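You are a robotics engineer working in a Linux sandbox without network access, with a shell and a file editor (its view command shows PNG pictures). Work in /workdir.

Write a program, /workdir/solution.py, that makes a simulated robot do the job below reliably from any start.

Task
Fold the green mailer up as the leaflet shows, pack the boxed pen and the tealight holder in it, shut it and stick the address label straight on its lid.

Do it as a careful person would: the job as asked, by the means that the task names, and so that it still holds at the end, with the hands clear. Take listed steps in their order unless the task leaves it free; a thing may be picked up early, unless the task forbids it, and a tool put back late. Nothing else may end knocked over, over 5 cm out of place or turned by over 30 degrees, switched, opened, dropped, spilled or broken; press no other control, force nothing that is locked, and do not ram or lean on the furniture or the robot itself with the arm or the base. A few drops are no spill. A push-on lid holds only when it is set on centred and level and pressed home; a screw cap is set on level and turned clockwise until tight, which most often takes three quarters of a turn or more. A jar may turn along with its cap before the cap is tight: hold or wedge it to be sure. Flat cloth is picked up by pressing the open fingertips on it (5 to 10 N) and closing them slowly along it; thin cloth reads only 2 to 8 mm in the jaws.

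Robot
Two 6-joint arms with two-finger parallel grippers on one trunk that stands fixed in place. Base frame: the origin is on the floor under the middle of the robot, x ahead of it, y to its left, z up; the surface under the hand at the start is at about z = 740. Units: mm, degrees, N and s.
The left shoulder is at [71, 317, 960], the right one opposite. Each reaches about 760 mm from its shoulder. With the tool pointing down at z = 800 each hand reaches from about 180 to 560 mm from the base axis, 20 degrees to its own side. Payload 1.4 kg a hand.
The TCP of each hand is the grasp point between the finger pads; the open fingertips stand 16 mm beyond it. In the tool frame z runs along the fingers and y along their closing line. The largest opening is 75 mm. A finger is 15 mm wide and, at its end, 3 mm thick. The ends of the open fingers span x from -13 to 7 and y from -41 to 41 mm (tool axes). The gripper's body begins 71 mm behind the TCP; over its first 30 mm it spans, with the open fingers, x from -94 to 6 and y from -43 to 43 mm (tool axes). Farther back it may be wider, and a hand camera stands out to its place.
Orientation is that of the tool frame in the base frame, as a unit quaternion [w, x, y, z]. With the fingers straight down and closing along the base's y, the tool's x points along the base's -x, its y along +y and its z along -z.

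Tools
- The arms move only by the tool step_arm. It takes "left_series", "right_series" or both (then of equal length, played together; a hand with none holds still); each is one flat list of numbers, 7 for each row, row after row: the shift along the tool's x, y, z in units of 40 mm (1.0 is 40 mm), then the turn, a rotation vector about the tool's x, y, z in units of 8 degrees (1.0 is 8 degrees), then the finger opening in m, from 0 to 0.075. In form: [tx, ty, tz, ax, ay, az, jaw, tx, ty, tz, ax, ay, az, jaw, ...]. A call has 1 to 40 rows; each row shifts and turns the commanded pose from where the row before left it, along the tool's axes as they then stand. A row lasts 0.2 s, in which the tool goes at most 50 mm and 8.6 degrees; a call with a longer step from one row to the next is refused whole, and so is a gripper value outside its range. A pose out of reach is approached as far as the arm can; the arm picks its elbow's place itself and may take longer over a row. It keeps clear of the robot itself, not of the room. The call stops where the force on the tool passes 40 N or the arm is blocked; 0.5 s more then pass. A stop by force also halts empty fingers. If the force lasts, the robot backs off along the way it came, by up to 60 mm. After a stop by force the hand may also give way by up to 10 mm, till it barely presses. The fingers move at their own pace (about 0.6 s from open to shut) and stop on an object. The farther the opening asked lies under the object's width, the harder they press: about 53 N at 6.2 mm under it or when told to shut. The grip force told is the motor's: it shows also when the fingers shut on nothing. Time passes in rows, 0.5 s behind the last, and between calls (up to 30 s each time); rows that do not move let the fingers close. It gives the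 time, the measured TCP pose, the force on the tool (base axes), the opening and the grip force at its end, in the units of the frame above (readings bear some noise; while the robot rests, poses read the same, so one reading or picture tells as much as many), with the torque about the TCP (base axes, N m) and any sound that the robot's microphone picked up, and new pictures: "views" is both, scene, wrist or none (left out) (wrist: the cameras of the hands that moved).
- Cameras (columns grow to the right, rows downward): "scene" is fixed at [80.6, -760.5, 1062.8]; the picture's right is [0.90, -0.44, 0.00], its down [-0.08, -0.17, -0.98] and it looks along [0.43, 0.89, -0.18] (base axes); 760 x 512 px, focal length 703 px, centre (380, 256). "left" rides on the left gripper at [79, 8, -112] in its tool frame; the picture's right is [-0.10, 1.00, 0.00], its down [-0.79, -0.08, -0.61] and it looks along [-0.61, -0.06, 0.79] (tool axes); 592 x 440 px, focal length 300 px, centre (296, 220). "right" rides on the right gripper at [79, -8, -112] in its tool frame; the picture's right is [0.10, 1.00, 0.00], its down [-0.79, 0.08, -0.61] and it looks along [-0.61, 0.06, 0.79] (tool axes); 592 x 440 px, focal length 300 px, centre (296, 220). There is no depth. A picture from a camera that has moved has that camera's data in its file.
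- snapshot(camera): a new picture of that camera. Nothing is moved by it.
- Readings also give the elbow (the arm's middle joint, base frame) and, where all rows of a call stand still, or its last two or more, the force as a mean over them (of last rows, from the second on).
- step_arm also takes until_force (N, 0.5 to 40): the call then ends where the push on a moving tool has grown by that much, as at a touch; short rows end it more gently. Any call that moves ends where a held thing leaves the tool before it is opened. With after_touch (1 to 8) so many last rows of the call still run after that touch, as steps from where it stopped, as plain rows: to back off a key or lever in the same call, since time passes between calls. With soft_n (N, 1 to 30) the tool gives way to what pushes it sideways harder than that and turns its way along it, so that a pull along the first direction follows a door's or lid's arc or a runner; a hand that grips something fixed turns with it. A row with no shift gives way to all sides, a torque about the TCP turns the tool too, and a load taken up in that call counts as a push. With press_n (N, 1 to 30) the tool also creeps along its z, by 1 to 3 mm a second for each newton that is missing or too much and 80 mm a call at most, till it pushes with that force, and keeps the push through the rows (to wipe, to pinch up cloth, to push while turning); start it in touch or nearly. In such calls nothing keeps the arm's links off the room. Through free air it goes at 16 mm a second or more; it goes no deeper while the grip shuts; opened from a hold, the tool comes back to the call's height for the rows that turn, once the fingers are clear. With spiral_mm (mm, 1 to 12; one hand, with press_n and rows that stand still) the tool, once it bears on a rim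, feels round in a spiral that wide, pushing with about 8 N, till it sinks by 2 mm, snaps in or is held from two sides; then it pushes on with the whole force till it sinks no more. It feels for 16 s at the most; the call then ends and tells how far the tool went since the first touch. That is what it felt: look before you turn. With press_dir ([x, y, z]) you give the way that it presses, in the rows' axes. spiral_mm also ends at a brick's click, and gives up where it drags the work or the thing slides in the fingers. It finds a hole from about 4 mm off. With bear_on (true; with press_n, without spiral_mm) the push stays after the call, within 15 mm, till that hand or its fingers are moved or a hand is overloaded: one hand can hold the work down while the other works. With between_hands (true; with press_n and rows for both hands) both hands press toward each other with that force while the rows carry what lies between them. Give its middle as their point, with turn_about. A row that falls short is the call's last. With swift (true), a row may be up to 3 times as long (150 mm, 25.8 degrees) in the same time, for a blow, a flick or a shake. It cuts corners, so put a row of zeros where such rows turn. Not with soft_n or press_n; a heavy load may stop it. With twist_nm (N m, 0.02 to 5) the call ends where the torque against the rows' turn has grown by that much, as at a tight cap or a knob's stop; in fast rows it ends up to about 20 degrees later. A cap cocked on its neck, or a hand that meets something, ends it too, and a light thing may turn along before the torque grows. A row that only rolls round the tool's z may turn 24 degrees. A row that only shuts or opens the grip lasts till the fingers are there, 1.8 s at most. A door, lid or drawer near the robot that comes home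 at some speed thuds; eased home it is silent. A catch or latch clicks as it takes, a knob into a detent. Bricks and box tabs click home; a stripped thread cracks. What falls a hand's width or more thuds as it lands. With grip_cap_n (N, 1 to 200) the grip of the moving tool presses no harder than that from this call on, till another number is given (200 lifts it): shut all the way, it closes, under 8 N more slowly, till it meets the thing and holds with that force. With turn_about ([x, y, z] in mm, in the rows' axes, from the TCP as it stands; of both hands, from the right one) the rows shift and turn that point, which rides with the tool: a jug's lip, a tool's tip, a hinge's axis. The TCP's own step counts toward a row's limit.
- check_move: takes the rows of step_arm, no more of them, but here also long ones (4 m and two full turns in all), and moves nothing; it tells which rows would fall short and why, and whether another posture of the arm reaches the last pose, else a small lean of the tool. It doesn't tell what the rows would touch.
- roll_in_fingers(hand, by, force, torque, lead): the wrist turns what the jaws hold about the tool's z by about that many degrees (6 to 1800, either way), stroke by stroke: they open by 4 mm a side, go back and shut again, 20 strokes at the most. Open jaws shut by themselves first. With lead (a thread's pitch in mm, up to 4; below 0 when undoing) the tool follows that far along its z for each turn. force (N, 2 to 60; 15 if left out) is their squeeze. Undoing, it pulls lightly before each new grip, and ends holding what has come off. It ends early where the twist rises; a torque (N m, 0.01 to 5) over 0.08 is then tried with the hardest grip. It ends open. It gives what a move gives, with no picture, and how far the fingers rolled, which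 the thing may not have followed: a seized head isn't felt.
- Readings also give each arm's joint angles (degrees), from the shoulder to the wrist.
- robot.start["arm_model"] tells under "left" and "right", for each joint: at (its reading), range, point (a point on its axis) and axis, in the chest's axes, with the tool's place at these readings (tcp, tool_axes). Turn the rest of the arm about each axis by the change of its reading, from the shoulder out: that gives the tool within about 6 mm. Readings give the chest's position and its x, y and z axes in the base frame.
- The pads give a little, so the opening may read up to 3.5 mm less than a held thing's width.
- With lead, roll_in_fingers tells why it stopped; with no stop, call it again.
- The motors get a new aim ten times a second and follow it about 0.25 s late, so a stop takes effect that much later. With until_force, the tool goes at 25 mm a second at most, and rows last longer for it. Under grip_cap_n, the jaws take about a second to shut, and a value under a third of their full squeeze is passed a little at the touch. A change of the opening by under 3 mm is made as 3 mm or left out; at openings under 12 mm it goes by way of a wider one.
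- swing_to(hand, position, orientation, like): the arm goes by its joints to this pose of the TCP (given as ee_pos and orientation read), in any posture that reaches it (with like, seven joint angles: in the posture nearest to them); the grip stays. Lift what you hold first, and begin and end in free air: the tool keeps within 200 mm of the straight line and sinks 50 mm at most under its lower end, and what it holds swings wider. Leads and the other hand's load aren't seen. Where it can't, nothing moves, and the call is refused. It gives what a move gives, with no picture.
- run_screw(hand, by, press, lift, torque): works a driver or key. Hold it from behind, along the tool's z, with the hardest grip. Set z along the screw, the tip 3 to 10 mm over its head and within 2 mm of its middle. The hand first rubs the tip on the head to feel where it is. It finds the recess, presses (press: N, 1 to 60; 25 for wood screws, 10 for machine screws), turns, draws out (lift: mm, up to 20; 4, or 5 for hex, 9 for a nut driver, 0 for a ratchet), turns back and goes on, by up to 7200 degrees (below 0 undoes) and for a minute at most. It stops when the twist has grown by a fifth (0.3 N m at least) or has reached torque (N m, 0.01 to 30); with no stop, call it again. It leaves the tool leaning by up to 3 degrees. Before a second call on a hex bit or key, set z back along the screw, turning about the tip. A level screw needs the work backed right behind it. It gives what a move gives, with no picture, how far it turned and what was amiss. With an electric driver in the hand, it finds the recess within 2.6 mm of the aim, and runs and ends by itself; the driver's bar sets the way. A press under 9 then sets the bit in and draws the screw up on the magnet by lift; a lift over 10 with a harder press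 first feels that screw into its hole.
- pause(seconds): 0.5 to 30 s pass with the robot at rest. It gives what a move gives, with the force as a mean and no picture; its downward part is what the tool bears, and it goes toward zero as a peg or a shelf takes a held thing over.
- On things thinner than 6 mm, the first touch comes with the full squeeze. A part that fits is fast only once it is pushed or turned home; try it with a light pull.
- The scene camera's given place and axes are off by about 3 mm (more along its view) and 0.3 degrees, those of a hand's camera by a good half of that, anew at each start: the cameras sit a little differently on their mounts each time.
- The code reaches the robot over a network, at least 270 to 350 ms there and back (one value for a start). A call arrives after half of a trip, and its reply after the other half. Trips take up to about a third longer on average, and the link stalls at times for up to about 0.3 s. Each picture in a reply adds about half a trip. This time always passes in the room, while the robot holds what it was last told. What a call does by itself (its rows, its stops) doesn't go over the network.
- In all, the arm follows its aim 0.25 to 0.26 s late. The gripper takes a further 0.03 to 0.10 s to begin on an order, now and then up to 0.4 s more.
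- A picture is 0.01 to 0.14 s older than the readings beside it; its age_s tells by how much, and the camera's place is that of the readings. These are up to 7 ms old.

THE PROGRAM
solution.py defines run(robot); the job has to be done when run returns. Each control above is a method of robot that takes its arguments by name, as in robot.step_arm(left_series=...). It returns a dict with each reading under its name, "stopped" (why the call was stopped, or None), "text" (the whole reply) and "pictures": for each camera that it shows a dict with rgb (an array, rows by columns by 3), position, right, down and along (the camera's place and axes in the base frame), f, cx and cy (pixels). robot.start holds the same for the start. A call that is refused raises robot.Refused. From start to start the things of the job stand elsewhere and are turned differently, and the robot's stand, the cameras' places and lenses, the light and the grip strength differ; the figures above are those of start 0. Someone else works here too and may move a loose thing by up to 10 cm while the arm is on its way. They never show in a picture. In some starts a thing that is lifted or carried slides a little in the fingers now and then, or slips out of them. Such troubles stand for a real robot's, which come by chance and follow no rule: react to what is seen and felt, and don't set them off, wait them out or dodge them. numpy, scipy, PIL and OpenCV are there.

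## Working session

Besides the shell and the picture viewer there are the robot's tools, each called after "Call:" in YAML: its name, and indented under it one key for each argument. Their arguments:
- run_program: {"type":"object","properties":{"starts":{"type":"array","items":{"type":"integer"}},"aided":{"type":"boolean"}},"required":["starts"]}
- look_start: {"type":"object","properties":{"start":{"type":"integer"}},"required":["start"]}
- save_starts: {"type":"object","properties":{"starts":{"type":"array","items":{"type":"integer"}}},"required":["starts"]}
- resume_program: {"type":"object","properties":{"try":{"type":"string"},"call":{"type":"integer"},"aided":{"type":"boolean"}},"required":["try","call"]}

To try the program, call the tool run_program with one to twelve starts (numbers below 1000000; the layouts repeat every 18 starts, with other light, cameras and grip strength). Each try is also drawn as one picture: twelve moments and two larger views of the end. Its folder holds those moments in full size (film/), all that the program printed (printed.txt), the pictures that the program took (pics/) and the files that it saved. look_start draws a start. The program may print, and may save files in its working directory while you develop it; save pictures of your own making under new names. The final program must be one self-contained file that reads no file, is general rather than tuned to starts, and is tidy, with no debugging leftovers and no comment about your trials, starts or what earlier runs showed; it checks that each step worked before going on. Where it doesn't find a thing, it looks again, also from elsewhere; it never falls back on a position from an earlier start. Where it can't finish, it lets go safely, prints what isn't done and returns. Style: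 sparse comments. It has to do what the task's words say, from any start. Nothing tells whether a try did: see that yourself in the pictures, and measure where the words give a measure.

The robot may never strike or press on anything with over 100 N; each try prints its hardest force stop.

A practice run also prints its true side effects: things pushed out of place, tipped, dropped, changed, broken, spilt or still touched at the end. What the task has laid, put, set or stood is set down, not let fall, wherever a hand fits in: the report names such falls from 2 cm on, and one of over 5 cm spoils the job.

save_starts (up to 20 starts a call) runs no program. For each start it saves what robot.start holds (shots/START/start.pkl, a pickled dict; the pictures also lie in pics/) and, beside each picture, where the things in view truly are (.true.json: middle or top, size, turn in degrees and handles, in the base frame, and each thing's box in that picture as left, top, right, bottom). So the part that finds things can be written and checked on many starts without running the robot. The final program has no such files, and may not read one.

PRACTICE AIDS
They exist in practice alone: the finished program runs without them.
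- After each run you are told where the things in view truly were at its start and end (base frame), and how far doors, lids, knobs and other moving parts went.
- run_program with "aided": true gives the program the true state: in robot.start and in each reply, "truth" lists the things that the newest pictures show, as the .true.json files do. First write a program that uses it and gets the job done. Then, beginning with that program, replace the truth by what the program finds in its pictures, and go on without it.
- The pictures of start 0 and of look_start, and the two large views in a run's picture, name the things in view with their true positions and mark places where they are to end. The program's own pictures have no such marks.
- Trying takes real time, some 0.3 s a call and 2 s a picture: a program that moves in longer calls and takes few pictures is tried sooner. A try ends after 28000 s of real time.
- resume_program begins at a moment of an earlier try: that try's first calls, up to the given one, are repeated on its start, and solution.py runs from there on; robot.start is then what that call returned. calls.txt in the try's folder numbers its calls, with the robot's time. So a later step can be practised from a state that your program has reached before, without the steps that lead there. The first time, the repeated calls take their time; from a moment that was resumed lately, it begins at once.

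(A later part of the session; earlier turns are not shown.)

```bash
cd /workdir && cat src/75_shut.py src/80_label.py src/36_things.py; cat tr.py
```

```text
# ---------------------------------------------------------------- shutting the lid
# One hand, the keeper, folds its wing and then holds the lid by it; the other does its wing and the tuck flap.

AJAR = 48
# Distance from the lid's middle, depth before it, jaw opening, push inward and forward.
HEM = [[(132, -14, 0)], [(131, 0, 0, 0, 1), (125, 24, 26, .7, 2.2), (110, 41, 47, 1.5, 1.8)],
       [(88, 45, 53, 2.5, .5), (65, 40, 48, 3, 0), (50, 32, 40, 2.5, -1)], [(48, 22, 28), (48, 8, 9), (48, 7, 0), (48, 7, 0)]]
BENDS = [[(15, 75, 1), (30, 75, 1), (45, 75, 1)], [(60, 75, 1), (75, 75, 1), (90, 75, 1)], [(105, 66, 1), (118, 52, .9)],
         [(120, 44, .5), (120, 42, 0), (120, 42, 0)]]


def at_wing(keeper, u, depth, jaw, inward=0.0, forward=0.0, down=0.0, lid=0.0):
    F = folded('lid', back=OPEN_BOX['back'], lid=lid)
    R = F[:3, :3] @ rx(-90) @ ry(58) @ rz(180 * keeper) @ rx(180)
    return touch(apply(F, (u, 201, depth - 1)), R, 0, (0.5 - keeper) * jaw), jaw, (-inward, -forward, -down)


def behind_wing(keeper):
    return shifted(at_wing(keeper, 132, -18, 0)[0], vec(40, 0, 25)), 0, FREE


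def off_wing(keeper, to, lid=0.0):
    return [at_wing(keeper, *row, lid=lid) for row in ((48, 16, 22), (48, 16, 22), (80, 20, 28), (to, 20, 28))]


def at_tuck(tuck, jaw, share=0.0, gap=1.0):
    """One finger is on the tuck flap, the other comes down on the lid."""
    F = folded('tuck', back=OPEN_BOX['back'], lid=AJAR, tuck=tuck)
    T = touch(apply(F, (25, 284.5, -gap)), stance(0, 22, 30 - AJAR), 0, jaw / 2)
    return T, jaw, F[:3, 2] * min(10 * tuck, 4 * tuck + 230) / 42 * share


def lowered(lid):
    return turn_about(vec(0, HALF_V, HEIGHT), (lid - AJAR, 0, 0)) @ at_tuck(120, 42)[0], 42, -4 * UP


def on_lid(lid, over=0.0, down=0.0):
    return touch(apply(folded('lid', back=OPEN_BOX['back'], lid=lid), (0, 220, -over)), stance(0, 25, -10)), 0, -down * UP


def shut_scenes():
    def hemming(keeper):
        return [behind_wing(keeper)] + [at_wing(keeper, *rows[-1]) for rows in HEM]

    return [Scene(hemming(True), [at_wing(False, 170, 15, 30), at_wing(False, 50, 2, 3)], **OPEN_BOX),
            Scene([at_wing(True, 48, 7, 8)], hemming(False), **OPEN_BOX),
            Scene(off_wing(True, 150, AJAR)[::3], [at_tuck(0, 75, 0, 25), at_tuck(90, 75), at_tuck(120, 42)], lid=AJAR, **OPEN_BOX),
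            Scene((), [lowered(70), on_lid(70, 25), on_lid(90)], lid=70, **OPEN_BOX)]


def hem(hand, keeper):
    """Folds a wing flat on the lid, so that it stays square to it afterwards."""
    hand.travel(behind_wing(keeper))
    for rows in HEM:
        hand.move([at_wing(keeper, *row) for row in rows], 8)
    hand.check_hold('folded wing', 4.5)
    hand.rig.track.expect(hand.side + '_wing', 172, 2)


def close_lid(rig):
    keeper = Hand(rig, relocate(rig, [(side, shut_scenes()) for side in SIDE]))
    tucker = keeper.other
    rig.park(keeper.side)
    approach(tucker, at_wing(False, 170, 15, 30))
    lid = rig.track.angle('back') + rig.track.angle('lid') - OPEN_BOX['back']
    tucker.move([at_wing(False, u, 15, 30, lid=lid) for u in (170, 50)])
    tucker.move([at_wing(False, 50, 2, 0, lid=lid)] * 3 + [at_wing(False, 50, 2, 0)])
    tucker.check_hold('lid')
    rig.holder = tucker.side
    hem(keeper, True)
    rig.holder = None
    tucker.move(off_wing(False, 175), views='both')
    rig.holder = keeper.side
    see(rig, {'lid': 0}, 4)
    hem(tucker, False)
    rig.holder = None
    tucker.move(off_wing(False, 150), views='both')
    see(rig, {tucker.side + '_wing': 92}, 4)
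    keeper.move([at_wing(True, 48, 7, 0, down=9, lid=lid) for lid in (0, 16, 32, AJAR)], 8, views='both')
    see(rig, {'lid': AJAR}, 5)
    held = rig.aim(keeper.side)
    approach(tucker, at_tuck(0, 75, 0, 25))
    tucker.move([at_tuck(0, 75, 0, 4)])
    for rows in BENDS:
        way = [at_tuck(*row) for row in rows]
        backing = [(held, 0, rig.track.M[:3, :3] @ vec(0, -push[1], -9)) for _, _, push in way]
        rig.play({tucker.side: tucker.steps(way, 8), keeper.side: rig.line(keeper.side, backing)})
    keeper.move(off_wing(True, 150, AJAR))
    for lids in ((54, 60), (66, 70)):
        tucker.move([lowered(lid) for lid in lids], 6)
    tucker.move([(lowered(70)[0], 60, FREE), (lowered(70)[0], 62, FREE), backed(lowered(70), 50, 62)], views='both')
    see(rig, {'lid': 72, 'tuck': 102, keeper.side + '_wing': 100}, 5, (keeper.side,))
    rig.park(keeper.side)
    lid = rig.track.angle('lid')
    if lid < 55:
        raise Failed('the tuck flap did not go in')
    approach(tucker, on_lid(lid, 25))
    tucker.move([on_lid(lid, 3), on_lid(80, 0, 8), on_lid(86, 0, 12)], 6)
    tucker.move([on_lid(92, 0, 20)] * 2)
    tucker.move([on_lid(90), on_lid(90, 60)], views='both')
    see(rig, {'lid': 91.5, 'tuck': 88}, 4, (keeper.side,))
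    if rig.track.angle('lid') < 86:
        raise Failed('the lid did not stay shut')
# ---------------------------------------------------------------- the label
# Label frame: u to the right of its text, v to the top. A grasp is (u, v) of the fingertips and their heading from v.

SHUT_BOX = {**OPEN_BOX, 'lid': 91.5, 'tuck': 88, 'left_wing': 95, 'right_wing': 95}
LABEL_SPOT = pose((19, 0, 69.5))
LOOKOUT = touch((-45, 80, 185), stance(77, 17, 4)), 0, FREE
LAYING, DROOP = 32, 8


def heading(angle):
    return vec(sind(angle), cosd(angle), 0)


def slanting(angle, slope):
    z, x = heading(angle) * cosd(slope) - UP * sind(slope), heading(angle + 90)
    return np.c_[x, np.cross(z, x), z]


def laying(grasp, z, ahead=0.5, jaw=0.0):
    """The label's far corner touches first and stays, while the hand sinks."""
    tips, way = vec(*grasp[:2], 0), heading(grasp[2])
    length = vec(32, 43, 0) @ np.abs(way) - tips @ way
    ahead += length - np.sqrt(length ** 2 - min(z, length * sind(LAYING + DROOP)) ** 2)
    return LABEL_SPOT @ touch(tips + z * UP + ahead * way, slanting(grasp[2], LAYING), 0, 0), jaw, FREE


def dabbing(u, v, z, down=0.0):
    """A stop of the left hand over a point of the label."""
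    return touch(apply(LABEL_SPOT, (u, v, z)) * vec(-1, 1, 1), stance(45, 10, 10)), 0, -down * UP


def dab(u, v, force=6.0):
    return [dabbing(u, v, 12), dabbing(u, v, 3), dabbing(u, v, 1, force / 2), dabbing(u, v, 1, force)]


def at_feeder(rig, slant, ahead, z, jaw=34):
    """The fingers round the label's free corner; the lower one keeps off the feeder."""
    point = vec(-13, *ramp(slant[0], [(60, -30), (75, -34), (90, -43), (105, -50)]), 2) + ahead * heading(slant[0]) + z * UP
    return lying(rig.places[LABEL], DESK + FEEDER_TOP) @ touch(point, slanting(*slant)), jaw, FREE


def plan_label(rig):
    """The heading and slope at which the right hand best takes the label, and the grasp that should come of it."""
    def merit(slant):
        T = np.array([at_feeder(rig, slant, *at)[0] for at in ((-30, 35), (-27, 0), (0, 0), (10, 90))])
        room = rig.desk.distance(joined(arm_parts('right', T, 34)[2:-1])).min()
        return -want(12, 5, solve_arm('right', T)[1].min()) - want(12, 5, room) - np.abs(slant - (75, 45)) @ (1 / 30, 1 / 10)

    slant = max(grid(np.arange(60, 106, 7.5), [40, 45, 50]), key=merit)
    tips = apply(inv(lying(rig.places[LABEL])) @ at_feeder(rig, slant, -5, 0)[0], TIP)
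    return slant, vec(*tips[:2], slant[0] - 6)


def turn_box(rig):
    grasp = plan_label(rig)[1]
    scenes = [Scene([laying(grasp, 75), laying(grasp, 8)], [LOOKOUT], **SHUT_BOX),
              Scene([laying(grasp, 8), laying(grasp, 7, -40)], [dabbing(15, 28, 1), dabbing(12, 8, 1)], **SHUT_BOX),
              Scene((), [dabbing(-24, -35, 1), dabbing(24, -35, 1)], **SHUT_BOX)]
    goal = best_place(rig, 'right', scenes + on_the_way(**SHUT_BOX))[1]
    rig.park(*SIDE)
    drag(rig, goal, grid([-75, -40, 0, 40, 75], [-40, 0, 40]), 69.5)
    rig.park('left')


def take_label(rig):
    """Pinches the label's free corner and peels it off the feeder; gives the grasp."""
    for _ in range(4):
        before, (slant, grasp) = rig.places[LABEL], plan_label(rig)
        rig.travel('right', at_feeder(rig, slant, -30, 35)[0], 34, views='both')
        place, found = LABEL.locate(rig.views(), rig.desk.wood, level(FEEDER_TOP), before, 130)
        if not found:
            raise Failed('the label was not found on its feeder')
        place[2] = before[2] + (place[2] - before[2] + 90) % 180 - 90
        rig.places[LABEL] = place
        if np.linalg.norm(place - before) < 12:
            break
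    rig.move('right', [at_feeder(rig, slant, -27, 0)])
    rig.settle('right')
    rig.move('right', [at_feeder(rig, slant, 0, 0)], 5)
    rig.grip('right', 0)
    rig.move('right', [at_feeder(rig, slant, *at, 0) for at in ((2, 12), (8, 35), (10, 90))], 5)
    return grasp


def in_hand(rig, grasp):
    """Measures how the label lies between the fingers."""
    T = rig.tool('right') @ pose(TIP)
    across, ahead = T[:3, 0], cosd(DROOP) * T[:3, 2] - sind(DROOP) * T[:3, 1] * np.sign(T[2, 1])
    plane = pose(T[:3, 3], np.c_[across, ahead, np.cross(across, ahead)])
    place, found = LABEL.locate([view for view in rig.snap('left') if view.name == 'left'], rig.desk.wood, plane,
                                rz(grasp[2]) @ -vec(*grasp[:2], 0), 25)
    if not found:
        raise Failed('the label is not in the hand')
    angle = grasp[2] + (place[2] - grasp[2] + 90) % 180 - 90
    return vec(*(rz(-angle) @ -vec(*place[:2], 0))[:2], angle)


def stick_label(rig):
    right, left = Hand(rig, 'right'), Hand(rig, 'left')
    grasp = take_label(rig)
    rig.arms['right'].load = [grid([-25, 25], [0], [40, 70], [20])]
    right.travel(laying(grasp, 75), pace=0.6)
    approach(left, LOOKOUT)
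    for _ in range(2):
        right.move([laying(grasp, 65)])
        rig.settle('right')
        grasp = in_hand(rig, grasp)
    rig.arms['right'].load = []
    right.move([laying(grasp, 60)])
    rig.settle('right')
    right.move([laying(grasp, z) for z in (50, 45, 38, 32, 26, 20, 14, 8)], 5)
    left.travel(dabbing(15, 28, 35))
    left.move(dab(15, 28) + dab(15, 28)[:1] + dab(12, 8))
    lifted = [(shifted(laying(grasp, 7, ahead)[0], UP * 5), 14, FREE) for ahead in (0.5, 0.5, 0.5, -8, -16, -28, -40)]
    right.move(lifted, 4)
    left.move(dab(12, 8)[::-1] + [LOOKOUT], 20)
    rig.park('right')
    left.travel(dabbing(23, 35, 30))
    for v in (35, 12, -12, -35):
        left.move([stop for u in (23, 0, -23) for stop in dab(u, v) + dab(u, v)[:1]], 10)
    left.move([dabbing(0, 0, 120)], 25, views='both')
    see(rig)
# ---------------------------------------------------------------- the things on the desk

TRAY_TOP, FEEDER_TOP = 9.0, 75.0


def level(height):
    return pose(UP * (DESK + height))


def soft(x):
    return np.clip(x, 0, 1)


def whiteness(off):
    return soft((off[..., 2] - off[..., 1] + 0.05) / 0.3) * soft((-0.04 - off[..., 0]) / 0.06)


def plan_view(views, images, P):
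    """The images' mean at a square grid of points; steep views count most."""
    total, count = 3e-5, 1e-4
    for view, image in zip(views, images):
        px, ray = view.pixel(P), view.T[:3, 3] - P
        weight = (ray[:, 2] ** 2 / (ray * ray).sum(1)) ** 3 * sample(view.clear, px)
        total, count = total + weight * sample(image, px), count + weight
    return np.float32(total / count).reshape(int(len(P) ** 0.5), -1)


class Thing:
    """Known by the colour of its top against a band round it; half is half its length and width, or its radius."""

    def __init__(self, name, half, height, least, likeness):
        self.name, self.half, self.height, self.least, self.likeness = name, vec(*half), height, least, likeness
        self.round = len(half) == 1

    def template(self, yaw, step):
        count = int((np.linalg.norm(self.half) + 10) / step)
        P = grid(*[step * np.arange(-count, count + 1)] * 2) @ rz(yaw)[:2, :2]
        beyond = np.linalg.norm(P, axis=1) - self.half if self.round else (np.abs(P) - self.half).max(1)
        inside = soft(0.5 - beyond / 3)
        band, rim = soft(0.5 - (beyond - 8) / 3) - inside, inside * soft(0.5 + (beyond + 8) / 3)
        return np.float32((inside / inside.sum() + rim / rim.sum()) / 2 - band / band.sum()).reshape(2 * count + 1, -1)

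    def locate(self, views, wood, plane, near, reach):
        """The place (x, y, yaw) of its top in a plane, and whether it is there."""
        images = [np.float32(self.likeness(tint(view.rgb) - wood[view.name])) for view in views]
        place, yaws = vec(*near[:2], 0), np.arange(-180, 0, 7.5)
        for reach, step in ((reach, 3.0), (6, 0.75)):
            span = np.arange(-1, 1, step / (reach + self.half.max() + 24)) * (reach + self.half.max() + 24)
            P = grid(place[0] + span, place[1] + span, [0])
            plan, best = plan_view(views, images, apply(plane, P)), 0.0
            if not self.round:
                plan = cv2.morphologyEx(plan, cv2.MORPH_CLOSE, np.ones((2 * int(7 / step) + 1,) * 2))
            for yaw in [0.0] if self.round else yaws:
                score = cv2.filter2D(plan, -1, self.template(yaw, step), borderType=cv2.BORDER_CONSTANT)
                if score.max() > best:
                    best, place = score.max(), vec(*P[score.argmax(), :2], yaw)
            yaws = place[2] + np.arange(-6, 6.1, 0.5)
        return place, best > self.least


PEN = Thing('boxed pen', (67.5, 20), 17, 0.38, lambda off: soft((-0.44 - off[..., 1]) / 0.16))
TEALIGHT = Thing('tealight holder', (18.5,), 20, 0.52, lambda off: (whiteness(off) - soft(off[..., 0] / 0.1 + 0.2)) / 2)
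LABEL = Thing('address label', (32, 43), 0, 0.58, whiteness)
TRAY = Thing('tray', (81, 96), 0, 0.4, lambda off: soft((-0.06 - off[..., 0]) / 0.08) * soft((off[..., 0] + 0.62) / 0.1))


def stock(views, desk):
    """Finds the things, and enters them in the map of the desk."""
    places = {}
    for thing, foot in ((PEN, TRAY_TOP), (TEALIGHT, TRAY_TOP), (TRAY, TRAY_TOP), (LABEL, FEEDER_TOP)):
        near, reach = (places[PEN], 110) if thing is TRAY else ((450, 0), 620)
        places[thing], found = thing.locate(views, desk.wood, level(foot + thing.height), near, reach)
        if not found:
            raise Failed(f'the {thing.name} was not found')
    ahead, behind = desk.distance(moved(lying(places[LABEL]), np.array([(0, -70, 20, 0), (0, 70, 20, 0)])))
    places[LABEL][2] += 180 * (ahead < behind)
    sizes = {PEN: (68, 20, 28), TEALIGHT: (26, 26, 29), TRAY: (85, 100, TRAY_TOP), LABEL: (32, 43, FEEDER_TOP)}
    desk.furnish([(lying(places[thing]), vec(*half)) for thing, half in sizes.items()]
                 + [(lying(places[LABEL]) @ pose((0, 40, 0)), vec(60, 59, FEEDER_TOP))])
    return places
"""tr.py run start [from [to]] : compact view of a trace."""
import sys,re
L=open('/workdir/runs/%03d_start%s/trace.txt'%(int(sys.argv[1]),sys.argv[2])).read().split('\n');a=int(sys.argv[3]) if len(sys.argv)>3 else 0;b=int(sys.argv[4]) if len(sys.argv)>4 else 9999;n=0
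for l in L:
    m=re.match(r'(\d+) (\w+)',l)
    if m: n=int(m[1])
    if not a<=n<=b: continue
    if m and m[2] in('approach','settle','park') and '=' not in l and 'tilt' not in l: continue
    if l.startswith('   see') and '=' not in l:
        e=[float(x) for x in re.search(r'\[(.*)\]',l)[1].split()]
        if max(map(abs,e))<3: continue
    print(re.sub(r' \d\.\ds| g0(?= )','',l)[:170].replace('plan plan_','').rstrip())
```

```bash
cd /workdir && cat src/30_sight.py
```

```text
# ---------------------------------------------------------------- pictures


class View:
    """A picture with the pose T of its camera."""

    def __init__(self, name, picture):
        self.name, self.f = name, picture['f']
        self.centre = vec(picture['cx'], picture['cy']) - 0.5
        axes = np.c_[picture['right'], picture['down'], picture['along']]
        self.given = self.T = pose(picture['position'], Rotation.from_matrix(axes).as_matrix())
        self.rgb = cv2.GaussianBlur(picture['rgb'].astype(np.float32), (0, 0), 0.7)
        r, g, b = cv2.split(self.rgb)
        self.excess = g - r
        self.green, self.yellow = (g - r) / (g + r + 20), (g - b) / (g + b + 20)
        self.clear = np.ones(g.shape, np.float32)

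    def pixel(self, P, T=None):
        Q = apply(inv(self.T if T is None else T), P)
        return np.where(Q[..., 2:] > 15, Q[..., :2] / np.maximum(Q[..., 2:], 1) * self.f + self.centre, -1e4)

    def ray(self, px):
        px = (np.asarray(px, float) - self.centre) / self.f
        return np.concatenate([px, np.ones(px.shape[:-1] + (1,))], -1) @ self.T[:3, :3].T

    def onto(self, px, z):
        ray, eye = self.ray(px), self.T[:3, 3]
        return eye + ray * (z - eye[2]) / np.minimum(ray[..., 2:], -1e-3)

    def hide(self, parts, mask):
        """Marks where these are in the way."""
        for part in parts:
            Q = apply(inv(self.T), part[:, :3])
            ahead = Q[:, 2] > part[:, 3] + 12
            if ahead.sum() < 2:
                continue
            ring = np.array([(cosd(a), sind(a)) for a in range(0, 360, 45)])
            spread = (part[ahead, 3] + 2.5)[:, None, None] * ring
            px = (Q[ahead, None, :2] + spread) / Q[ahead, None, 2:] * self.f + self.centre
            cv2.fillConvexPoly(mask, cv2.convexHull(np.int32(np.clip(px.reshape(-1, 2), -5000, 5000))), 0.0)


def sample(image, px, blank=0.0):
    flat = np.float32(px).reshape(-1, 2)
    rows = np.zeros((-(-len(flat) // 1024) * 1024 or 1024, 2), np.float32)
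    rows[:len(flat)] = flat
    out = cv2.remap(image, rows.reshape(-1, 1024, 2), None, cv2.INTER_LINEAR, borderValue=(blank,) * 3)
    return out.reshape((-1,) + image.shape[2:])[:len(flat)].reshape(np.shape(px)[:-1] + image.shape[2:])


def across(view, P, along, T=None):
    """Where edge points show, and the picture's unit normal to the edge there."""
    px = view.pixel(P, T)
    t = view.pixel(P + along, T) - px
    return px, np.c_[t[:, 1], -t[:, 0]] / np.maximum(np.linalg.norm(t, axis=1), 1e-9)[:, None]


def nearest_peak(response, offsets, valid):
    """In each row, the place of the strong valid peak that lies nearest to the middle."""
    left, mid, right = response[:, :-2], response[:, 1:-1], response[:, 2:]
    peak = valid[:, 1:-1] & (mid >= left) & (mid > right)
    peak &= mid > 0.5 * np.where(peak, mid, 0).max(1, keepdims=True)
    k = np.where(peak, np.abs(offsets[1:-1]), np.inf).argmin(1)
    rows = np.arange(len(k))
    a, b, c = left[rows, k], mid[rows, k], right[rows, k]
    shift = np.clip(0.5 * (a - c) / np.minimum(a - 2 * b + c, -1e-6), -1, 1)
    return offsets[1:-1][k] + shift * (offsets[1] - offsets[0]), peak.any(1)


FINGER_OUTLINE = np.array([(-29.1, 0.8, -12.6), (-19.1, 0.1, -0.7), (-6.9, 0, 12.4), (-4.2, -0.1, 14.1),
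                           (4.9, 0.2, 15.1), (6.2, 2.4, 14.2), (5.9, 7.5, -12.2), (6.3, 22.2, -48.1)])


def camera_mount(view, mount, jaw):
    """The camera's pose in the tool frame, from the outline of the open fingers."""
    P, along = [], []
    for sign in (1, -1):
        line = (FINGER_OUTLINE + vec(0, jaw / 2, 0)) * vec(1, sign, 1)
        for a, b in zip(line[:-1], line[1:]):
            count = int(max(3, np.linalg.norm(b - a) / 2.5))
            P += [a + (b - a) * t for t in (np.arange(count) + 0.5) / count]
            along += [unit(b - a) * sign] * count
    P, along, light, x = np.array(P), np.array(along), view.rgb.mean(-1), np.zeros(6)

    def placed(x):
        return mount @ pose(x[:3], rot(x[3:]))

    for reach in (10, 4, 2, 2):
        px, n = across(view, P, along, placed(x))
        t = np.arange(-reach - 1.5, reach + 1.6, 0.5)
        profile = sample(light, px[:, None] + t[:, None] * n[:, None])
        rise = profile[:, 4:] - profile[:, :-4]
        shift, ok = nearest_peak(rise, t[2:-2], rise > 12)
        seen = px + shift[:, None] * n
        x = least_squares(lambda x: np.r_[2 * ((view.pixel(P, placed(x)) - seen) * n).sum(1)[ok], x[:3] / 1.5,
                                          x[3:] / 0.2], x, loss='soft_l1').x
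    return placed(x)


# ---------------------------------------------------------------- tracking the mailer

ERRORS = {'left': slice(0, 24), 'right': slice(24, 48), 'scene': slice(48, 54)}
PLACE, ANGLES = slice(54, 57), slice(57, 73)


class Outline:
    """The edges of the card that a view should show: steps from green to anything else, and cut edges on green."""

    def __init__(self, view, frames):
        F, eye = np.array(frames)[RIM_PANEL], view.T[:3, 3]
        P = on_panels(frames, RIM[:, :3], RIM_PANEL)
        out, face = np.einsum('nij,nj->ni', F[:, :3, :3], RIM[:, 3:6]), F[:, :3, 2]
        face = face * np.sign(((eye - P) * face).sum(1))[:, None]
        keep = sample(view.screened, view.pixel(P)) > 0.99
        P, out, face, cut, panel = P[keep], out[keep], face[keep], RIM[keep, 6] > 0, RIM_PANEL[keep]
        edge, along = P + face * CARD / 2, np.cross(out, face)
        px, n = across(view, edge, along)
        n *= np.sign(((view.pixel(edge + out) - px) * n).sum(1))[:, None]
        width = ((view.pixel(edge - face * CARD) - px) * n).sum(1)
        far = np.linalg.norm(edge - eye, axis=1)
        seen = (1 - card_hit(frames, eye, edge)) * far < 2

        def green_at(offset):
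            return np.isfinite(card_hit(frames, eye, eye + view.ray(px + offset[:, None] * n)))

        inner, outer = green_at(np.full(len(px), -3.0)), green_at(np.maximum(width, 0) + 3)
        step = seen & inner & ~outer & ~green_at(np.full(len(px), 1.5))
        line = seen & inner & outer & cut & (width > 1.0)
        keep = step | line
        self.P, self.n, self.line = np.where(line[:, None], P, edge)[keep], n[keep], line[keep]
        self.width, self.panel, self.scale = width[keep], panel[keep], view.f / far[keep]
        self.view, self.frames, self.px = view, frames, view.pixel(self.P)

    def slopes(self):
        """How far the edges move in the picture with the camera's pose; and with the mailer's place, folds and tilt."""
        T, rad = self.view.T, np.pi / 180
        Q = apply(inv(T), self.P)
        g = np.c_[self.n, -(self.n * Q[:, :2]).sum(1) / Q[:, 2]] * self.view.f / Q[:, 2:]
        w = g @ T[:3, :3].T
        turn = np.cross(self.P - self.frames[0][:3, 3], w) * rad
        folds = [np.cross(self.P - apply(F, panel.pivot), w) @ (F[:3, :3] @ panel.axis)
                 for F, panel in zip(self.frames[1:], PANELS[1:])]
        folds = np.transpose(folds) * CARRIES[self.panel, 1:] * rad
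        return np.c_[-g, np.cross(g, Q) * rad], np.c_[w[:, :2], turn[:, 2], folds, w[:, 2], turn[:, :2]]

    def measure(self, reach):
        """How many pixels from its place each edge is seen, and whether it is seen."""
        view, most = self.view, np.ceil(np.max(reach, initial=2))
        t = np.arange(-most - 4.5, most + 4.6, 0.5)
        px = self.px[:, None] + t[:, None] * self.n[:, None]
        green, excess, clear = (sample(image, px) for image in (view.green, view.excess, view.screened))

        def at(profile, steps):
            return profile[:, 8 + steps:len(t) - 8 + steps]

        near = (np.abs(t[8:-8]) <= np.reshape(reach, (-1, 1))) & (at(clear, -6) > 0.99) & (at(clear, 6) > 0.99)
        fall = at(excess, -2) - at(excess, 2)
        step = nearest_peak(fall, t[8:-8], near & (at(green, -6) > 0.08) & (at(green, 5) < 0.04) & (fall > 5))
        wide = (self.width > 4)[:, None]
        rims = np.where(wide, np.minimum(at(excess, -8), at(excess, 8)), np.minimum(at(excess, -6), at(excess, 6)))
        dip = rims - (at(excess, -1) + at(excess, 1)) / 2
        line = nearest_peak(dip, t[8:-8], near & (rims > 9) & (dip > 0.45 * rims))
        return np.where(self.line, line[0], step[0]), np.where(self.line, line[1], step[1])


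def merit(found, line):
    return np.where(found, 1.0, np.where(line, -0.3, -0.7)).sum()


class Tracker:
    """Kalman filter over the errors of both arms and of the scene camera, the mailer's place and its folds."""

    def __init__(self):
        self.x = np.zeros(73)
        self.P = np.diag(np.r_[ERROR_SPREAD, ERROR_SPREAD, 3, 3, 6, 0.3, 0.3, 0.3, 100, 100, 30, np.full(16, 0.3)] ** 2)
        self.mount, self.cameras, self.base, self.share, self.score = {}, [], np.eye(4), 0.0, 0.0
        self.fixed = np.zeros(len(FOLDS), bool)

    @property
    def place(self):
        return self.x[PLACE]

    @property
    def M(self):
        return lying(self.place)

    def error(self, side):
        return self.x[ERRORS[side]]

    def angle(self, name):
        return self.x[ANGLES][FOLDS.index(name)]

    def doubt(self, name):
        return np.sqrt(np.diag(self.P)[ANGLES][FOLDS.index(name)])

    def frames(self):
        return panel_frames(self.M, self.x[ANGLES])

    def expect(self, name, angle, doubt):
        k = ANGLES.start + FOLDS.index(name)
        self.P[k, :] = self.P[:, k] = 0
        self.x[k], self.P[k, k] = angle, doubt ** 2

    def fix(self, folds):
        for name, angle in folds.items():
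            self.expect(name, angle, 0.8)
        self.fixed |= np.isin(FOLDS, list(folds))

    def loosen(self, shift, turn, folds=0.0):
        self.P[54:, 54:] += np.diag(np.r_[shift, shift, turn, np.where(self.fixed, 0.1, 1) * folds] ** 2)

    def camera(self, view, x=None):
        e = (self.x if x is None else x)[ERRORS[view.name]]
        if view.name == 'scene':
            return view.given @ pose(e[:3], rot(e[3:]))
        return true_pose(view.name, view.joints, e) @ self.mount[view.name]

    def linearised(self, views):
        """The poses of the cameras; how the mailer's state and they change with the filter's, and their own spread."""
        cameras, H = [self.camera(view) for view in views], np.zeros((22 + 6 * len(views), 73))
        H[:19, 54:], spread = np.eye(19), [np.full(19, 0.02), vec(0.8, 0.5, 0.5)]
        for rows, view, T in zip(H[22:].reshape(-1, 6, 73), views, cameras):
            for k in range(73)[ERRORS[view.name]]:
                D = inv(T) @ self.camera(view, self.x + 0.01 * np.eye(73)[k])
                rows[:, k] = np.r_[D[:3, 3], rotvec(D[:3, :3])] / 0.01
            spread.append(np.repeat([0.5, 0.12], 3) * (0.2 if view.name == 'scene' else 1.0))
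        return cameras, H, np.concatenate(spread)

    def after(self, views):
        """The filter as it is with these pictures taken in; share and score tell how well they agree with it."""
        cameras, H, spread = self.linearised(views)
        S = H @ self.P @ H.T + np.diag(spread ** 2)
        prior, y, new = np.linalg.inv(S), np.zeros(len(S)), copy.deepcopy(self)
        for most in (44, 28, 18, 10, 6, 3, 2, 2):
            new.base = pose((0, 0, y[19])) @ lying(self.place + y[:3])
            new.base[:3, :3] = rot((*y[20:22], 0)) @ new.base[:3, :3]
            frames, rows = panel_frames(new.base, self.x[ANGLES] + y[3:19]), []
            for k, (view, T, dT) in enumerate(zip(views, cameras, y[22:].reshape(-1, 6))):
                view.T = T @ pose(dT[:3], rot(dT[3:]))
                edges = Outline(view, frames)
                J = np.zeros((len(edges.P), len(y)))
                J[:, 22 + 6 * k:28 + 6 * k], J[:, :22] = edges.slopes()
                reach = np.clip(3 * np.sqrt((J @ S * J).sum(1)), 2, np.maximum(2, most * np.minimum(edges.scale / 2, 1)))
                rows.append((J, *edges.measure(reach), reach, edges.scale, edges.line))
            J, miss, found, reach, scale, line = (np.concatenate(column) for column in zip(*rows))
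            step, noise = np.zeros(len(y)), 0.5 + scale * np.where(line, 1.5, 1.0)
            for _ in range(4):
                weight = found / (1 + ((miss - J @ step) / (0.3 + reach / 3)) ** 2) / noise ** 2
                A = prior + (J.T * weight) @ J
                step = np.linalg.solve(A, J.T @ (weight * miss) - prior @ y)
            y += step
        good = found & (np.abs(miss - J @ step) < 0.8 + 0.6 * scale)
        new.score = merit(good, line) - y @ prior @ y / 2
        new.share, new.cameras = (good & ~line).sum() / ((~line).sum() + 10), [view.T for view in views]
        if new.share > 0.35:
            gain = self.P @ H.T @ prior
            new.x += gain @ y
            new.P -= gain @ (S - np.linalg.inv(A)) @ gain.T
            new.P = (new.P + new.P.T) / 2
        return new

    def scan(self, views, name, angles):
        """Of these angles for a fold, the one that the pictures bear out best."""
        def score(angle):
            frames, total = panel_frames(self.base, np.where(np.array(FOLDS) == name, angle, self.x[ANGLES])), 0.0
            for view, T in zip(views, self.cameras):
                view.T = T
                edges = Outline(view, frames)
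                total += merit(edges.measure(1.5 + edges.scale * (1 + 3 * CARRIES[edges.panel, INDEX[name]]))[1], edges.line)
            return total

        return max(angles, key=score)

    def searched(self, views, shift, turn):
        """The filter with the mailer, folded as it is believed to be, sought far round its last place."""
        frames = panel_frames(np.eye(4), self.x[ANGLES])
        inner, outer = (on_panels(frames, RIM[:, :3] + d * RIM[:, 3:6], RIM_PANEL) for d in (-9, 12))
        place, tests = self.place.copy(), []
        for view in views:
            view.T = self.camera(view)
            card, wood = (view.green > 0.08) & (view.yellow > 0.03), (view.green < -0.05) & (view.yellow > 0.09)
            free = np.isinf(card_hit(frames, apply(inv(self.M), view.T[:3, 3]), outer))
            tests.append((view, cv2.GaussianBlur((np.float32(card) - 0.7 * wood) * view.clear, (0, 0), 1.5),
                          np.vstack([inner[::5], outer[free][::3]]),
                          np.r_[np.ones(len(inner[::5])), -np.ones(len(outer[free][::3]))]))
        for reach, step, swing, notch in ((shift, 12, turn, 5), (12, 3, 6, 1.5)):
            offsets = np.c_[grid(*[np.arange(-reach, reach + 1, step)] * 2)]
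            offsets, best = np.c_[offsets, np.zeros(len(offsets))], (-np.inf, place)
            for yaw in np.arange(-swing, swing + 0.1, notch):
                M = lying(place + vec(0, 0, yaw))
                score = sum(sample(image, view.pixel(apply(M, P) + offsets[:, None])) @ sign
                            for view, image, P, sign in tests)
                if score.max() > best[0]:
                    best = score.max(), place + offsets[score.argmax()] + vec(0, 0, yaw)
            place = best[1]
        new = copy.deepcopy(self)
        new.P[PLACE, :] = new.P[:, PLACE] = 0
        new.x[PLACE] = place
        new.loosen(12, 4)
        return new
```

```bash
cd /workdir && python3 tr.py 83 3 | tail -32; echo ------; python3 tr.py 82 3 108 150 | grep -E "latch|roll_side|click"; echo -----; python3 tr.py 82 0 110 158 | grep -E "latch|roll_side|click"
```

```text
110 roll_side:2171 L e 0,1,0 F -4,0,3 g72 dM -1,2,0 tilt 1 Li=13 Lt=31 Lo=90 Lbe=90 Lfe=90
       {'front': 88.0, 'Li': 13.5, 'Lt': 31.2, 'Lo': 90.4, 'Lbe': 90.2, 'Lfe': 90.1, 'back': 80.9}
111 roll_side:2172 R e 2,0,-1 F 5,6,6 g2 dM -1,2,0 tilt 1 back=89
       {'front': 88.0, 'Li': 13.2, 'Lt': 31.9, 'Lo': 90.4, 'Lbe': 90.0, 'Lfe': 90.0, 'back': 89.3}
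112 roll_side:2176 L e 1,0,-1 F -4,-5,3 g72 dM -1,2,0 tilt 1 Lt=45
       {'front': 88.0, 'Li': 13.2, 'Lt': 45.7, 'Lo': 90.4, 'Lbe': 90.0, 'Lfe': 90.0, 'back': 89.5}
113 roll_side:2176 L e 0,0,-2 F -2,3,0 g72 dM -1,2,0 tilt 1 Lt=59
       {'front': 88.0, 'Li': 12.9, 'Lt': 59.3, 'Lo': 90.4, 'Lbe': 90.0, 'Lfe': 90.0, 'back': 89.5}
114 roll_side:2176 L e 4,-1,-2 F -3,-3,2 g72 dM -1,2,0 tilt 1 Li=9 Lt=73
       {'front': 88.0, 'Li': 9.8, 'Lt': 73.0, 'Lo': 90.4, 'Lbe': 90.0, 'Lfe': 90.0, 'back': 89.5}
115 roll_side:2176 L e 10,-6,-6 F 0,-1,4 g69 dM -1,2,0 tilt 1 Lt=82
       {'front': 88.0, 'Li': 9.9, 'Lt': 82.7, 'Lo': 90.3, 'Lbe': 90.0, 'Lfe': 90.0, 'back': 89.5}
116 roll_side:2176 L e 10,-10,-9 F -4,-5,3 g69 dM -1,2,0 tilt 1 Lt=91
       {'front': 87.7, 'Li': 9.7, 'Lt': 91.0, 'Lo': 90.3, 'Lbe': 90.0, 'Lfe': 90.0, 'back': 89.6}
117 roll_side:2176 L e 9,-11,-12 F -2,-1,2 g66 dM -1,2,0 tilt 1 Lt=99
       {'front': 87.7, 'Li': 10.3, 'Lt': 99.1, 'Lo': 90.3, 'Lbe': 90.0, 'Lfe': 90.0, 'back': 89.6}
118 roll_side:2176 L e 3,-8,-8 F -1,0,1 g51 dM 0,3,0 tilt 1 Li=27
       {'front': 87.7, 'Li': 27.7, 'Lt': 99.7, 'Lo': 90.3, 'Lbe': 90.0, 'Lfe': 90.0, 'back': 89.6}
119 roll_side:2176 L e 0,-5,-5 F 0,2,3 g38 dM 1,3,-1 Li=46
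       {'front': 87.7, 'Li': 46.2, 'Lt': 99.5, 'Lo': 90.3, 'Lbe': 90.0, 'Lfe': 90.0, 'back': 89.7}
120 latch:1616 L e 6,4,10 F -1,-1,1 g13 dM 6,1,-2 tilt 1 Li=107 Lt=68 Rbe=-1
121 latch:1619 L e 4,3,0 F -1,-2,20 g13 dM 5,1,-2 Ro=0 Li=109
122 latch:1619 L e -1,-2,-8 F 0,-1,30 g12 dM 5,1,-2
  ! 123 stopped in row 2 (left hand): the held thing left the tool;
124 latch:1619 L e -3,-1,-7 F 2,1,35 g12 dM 6,1,-2 Lt=70
125 latch:1619 L e -5,0,-7 F 3,0,33 g12 dM 6,1,-2 Li=108
126 latch:1619 L e 5,3,0 F -3,-3,25 g13 dM 6,0,-2 Li=109 Lt=68
  ! 127 stopped in row 4 (left hand): the held thing left the tool;
  ! 128 stopped in row 4 (left hand): the arm was blocked; the commanded pose is now the measured one FL [-0.7, 0.5, 2.9] FR [0.2, 1.0, -1.5] stops so far: 1
128 latch:1619 L e 0,0,0 F 0,-1,3 g12 dM 7,0,-2
ERROR in fold the first side wall @128 Failed('stopped in row 4 (left hand): the arm was blocked; the commanded pose is now the measured one') first_side:1654 latch:1619

------
108 roll_side:1606 L e -7,5,2 F -3,5,0 g20 dM 0,1,0 tilt 1 Li=13 Lt=14 Lo=20
109 roll_side:1606 L e 2,3,3 F -1,5,-1 g42 dM -1,1,0 tilt 1 Li=8 Lt=10 Lo=60 Lbe=82 Lfe=82
110 roll_side:1606 L e 0,1,0 F -4,-3,3 g72 dM -1,1,1 tilt 1 Li=13 Lt=30 Lo=90 Lbe=90 Lfe=90
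111 roll_side:1608 R e 1,0,-2 F 2,3,7 g2 dM -1,1,0 tilt 2 back=89
112 roll_side:1606 L e 10,-6,-5 F 0,-1,2 g66 dM -1,1,0 tilt 1 front=81 Li=37 Lt=68 Lfe=92
113 roll_side:1606 L e 1,-2,-4 F -1,-1,3 g39 dM 0,1,0 Li=66 Lt=79 Lfe=90
115 latch:1615 L e 4,5,9 F -1,-2,0 g12 dM 3,0,-1 Ro=0 Li=110 Lt=69
  ! 116 heard: click, click
116 latch:1618 L e 3,3,-1 F -1,-2,21 g12 dM 3,0,-1 Li=100 Lt=79
118 latch:1619 L e 1,1,1 F 3,6,0 g14 dM 3,0,-1 front=87
   see latch:1623 err [ 0.2 -4.9 -0.8]
136 roll_side:1600 L e -3,-4,-3 F 1,1,-1 g9 dM -7,6,1 tilt 5
137 roll_side:1601 R e 5,1,0 F 2,-2,1 g8 dM -5,9,1 tilt 4
138 roll_side:1602 L e -5,-4,-2 F -1,-1,13 g9 dM -4,8,1 Ro=8 Rt=4 Ri=4
   see roll_side:1604 err [ 1.3 -3.9 -1.3] Rt=-0/4
139 roll_side:1606 R e 3,5,3 F 1,0,-2 g20 dM 0,4,1 Ro=17 Rt=24 Ri=14
140 roll_side:1606 R e 0,-1,0 F 1,3,-1 g42 dM -2,3,0 Rfe=84 Ro=41 Rt=41 Rbe=81
141 roll_side:1606 R e -6,-1,4 F 1,-4,2 g72 dM -2,3,0 Rfe=89 Ro=87 Rt=38 Ri=10 Rbe=89
142 roll_side:1608 L e -2,-1,-1 F -1,-1,12 g9 dM -2,3,0 tilt 1
143 roll_side:1606 R e -8,-9,-7 F 1,-2,2 g66 dM -2,3,0 Ro=89 Rt=89 Ri=13 back=86
144 roll_side:1606 R e -1,-4,-2 F 1,-2,6 g39 dM -1,3,0 Rt=99 Ri=41
  ! 147 stopped in row 9 (right hand): the held thing left the tool; heard: click, click
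148 latch:1615 R e -8,13,16 F -4,2,1 g13 dM 13,10,1 Rt=82 Ri=98 back=89
149 latch:1619 R e 1,1,-1 F -1,2,-2 g15 dM 8,3,0 Rt=87
   see latch:1623 err [ 1.3 -2.2 -0.7] Rt=80/87
-----
111 roll_side:1600 L e 1,0,2 F 0,0,0 g2 dM -1,-3,0 tilt 5 back=80 Lo=2 Lt=2
112 roll_side:1601 R e 14,4,-4 F 4,1,0 g8 dM 0,-1,0 tilt 5
113 roll_side:1602 L e -3,1,0 F -3,3,9 g2 dM -1,0,0 tilt 1 Ro=4 Rt=4 Ri=3
   see roll_side:1604 err [2.9 3.  0.5]
114 roll_side:1606 R e 6,5,2 F 4,3,0 g20 dM 0,-4,2 tilt 1 Ro=18 Rt=21 Ri=14
115 roll_side:1606 R e -4,0,3 F 1,3,0 g42 dM -2,-4,1 tilt 1 Rfe=81 Ro=49 Rt=35 Ri=12 Rbe=79
116 roll_side:1606 R e -2,-2,-3 F 2,4,1 g72 dM -2,-4,1 tilt 1 Rfe=90 Ro=90 Rt=38 Rbe=90
117 roll_side:1608 L e 0,-1,1 F -3,4,8 g2 dM -1,-4,1 tilt 1 back=89
118 roll_side:1606 R e -7,-5,-6 F 4,-6,5 g66 dM -2,-4,1 tilt 1 front=83 Rt=82 Ri=21
119 roll_side:1606 R e 2,-2,-3 F 2,-2,7 g39 dM -1,-4,1 Rt=88 Ri=55 Lo=0
121 latch:1615 R e -4,7,12 F 6,-7,3 g11 dM 2,-1,2 tilt 1 Rt=68 Ri=111
  ! 122 heard: click, click
122 latch:1618 R e -2,6,2 F 5,-6,20 g12 dM 2,0,2 Rt=79 Ri=100
123 latch:1619 R e 1,4,1 F -1,1,-3 g13 dM 2,0,2 front=87
   see latch:1623 err [2.  4.2 0.1]
141 roll_side:1600 R e 2,0,-2 F -2,2,-1 g9 dM -2,-4,0 tilt 5
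142 roll_side:1601 L e -6,5,-2 F -4,2,-1 g8 dM 1,-10,-1 tilt 4
143 roll_side:1602 R e 6,0,-1 F 2,-1,14 g9 dM 2,-8,0 Lo=7 Lt=4 Li=3
   see roll_side:1604 err [0.5 2.3 0.1] Lt=0/4
144 roll_side:1606 L e -4,6,-1 F -3,2,-1 g20 dM -1,-2,0 Lo=14 Lt=28 Li=14
145 roll_side:1606 L e 1,0,1 F -3,1,-1 g42 dM -2,-1,1 Lfe=84 Lo=42 Lt=44 Li=11 Lbe=81
146 roll_side:1606 L e 5,1,4 F -2,6,1 g72 dM -2,-1,1 Lfe=88 Lo=82 Lbe=88
147 roll_side:1608 R e 1,0,0 F -3,4,12 g9 dM -2,-1,1
148 roll_side:1606 L e 8,-6,-3 F -3,-1,4 g66 dM -2,-1,1 back=86 Lo=90 Lt=85
149 roll_side:1606 L e -1,-2,-1 F -3,-6,5 g39 dM -2,-1,1 Lt=99 Li=41
  ! 152 stopped in row 9 (left hand): the held thing left the tool;  heard: click, click
153 latch:1615 L e 7,11,11 F -1,-2,2 g12 dM 12,-4,-1 back=89 Lt=81 Li=98
155 latch:1619 L e -1,-1,-2 F 0,0,-1 g15 dM 5,0,0 Lt=86 Li=92
   see latch:1623 err [-0.4 -2.6 -0.4] Lt=80/86 Li=99/92
```

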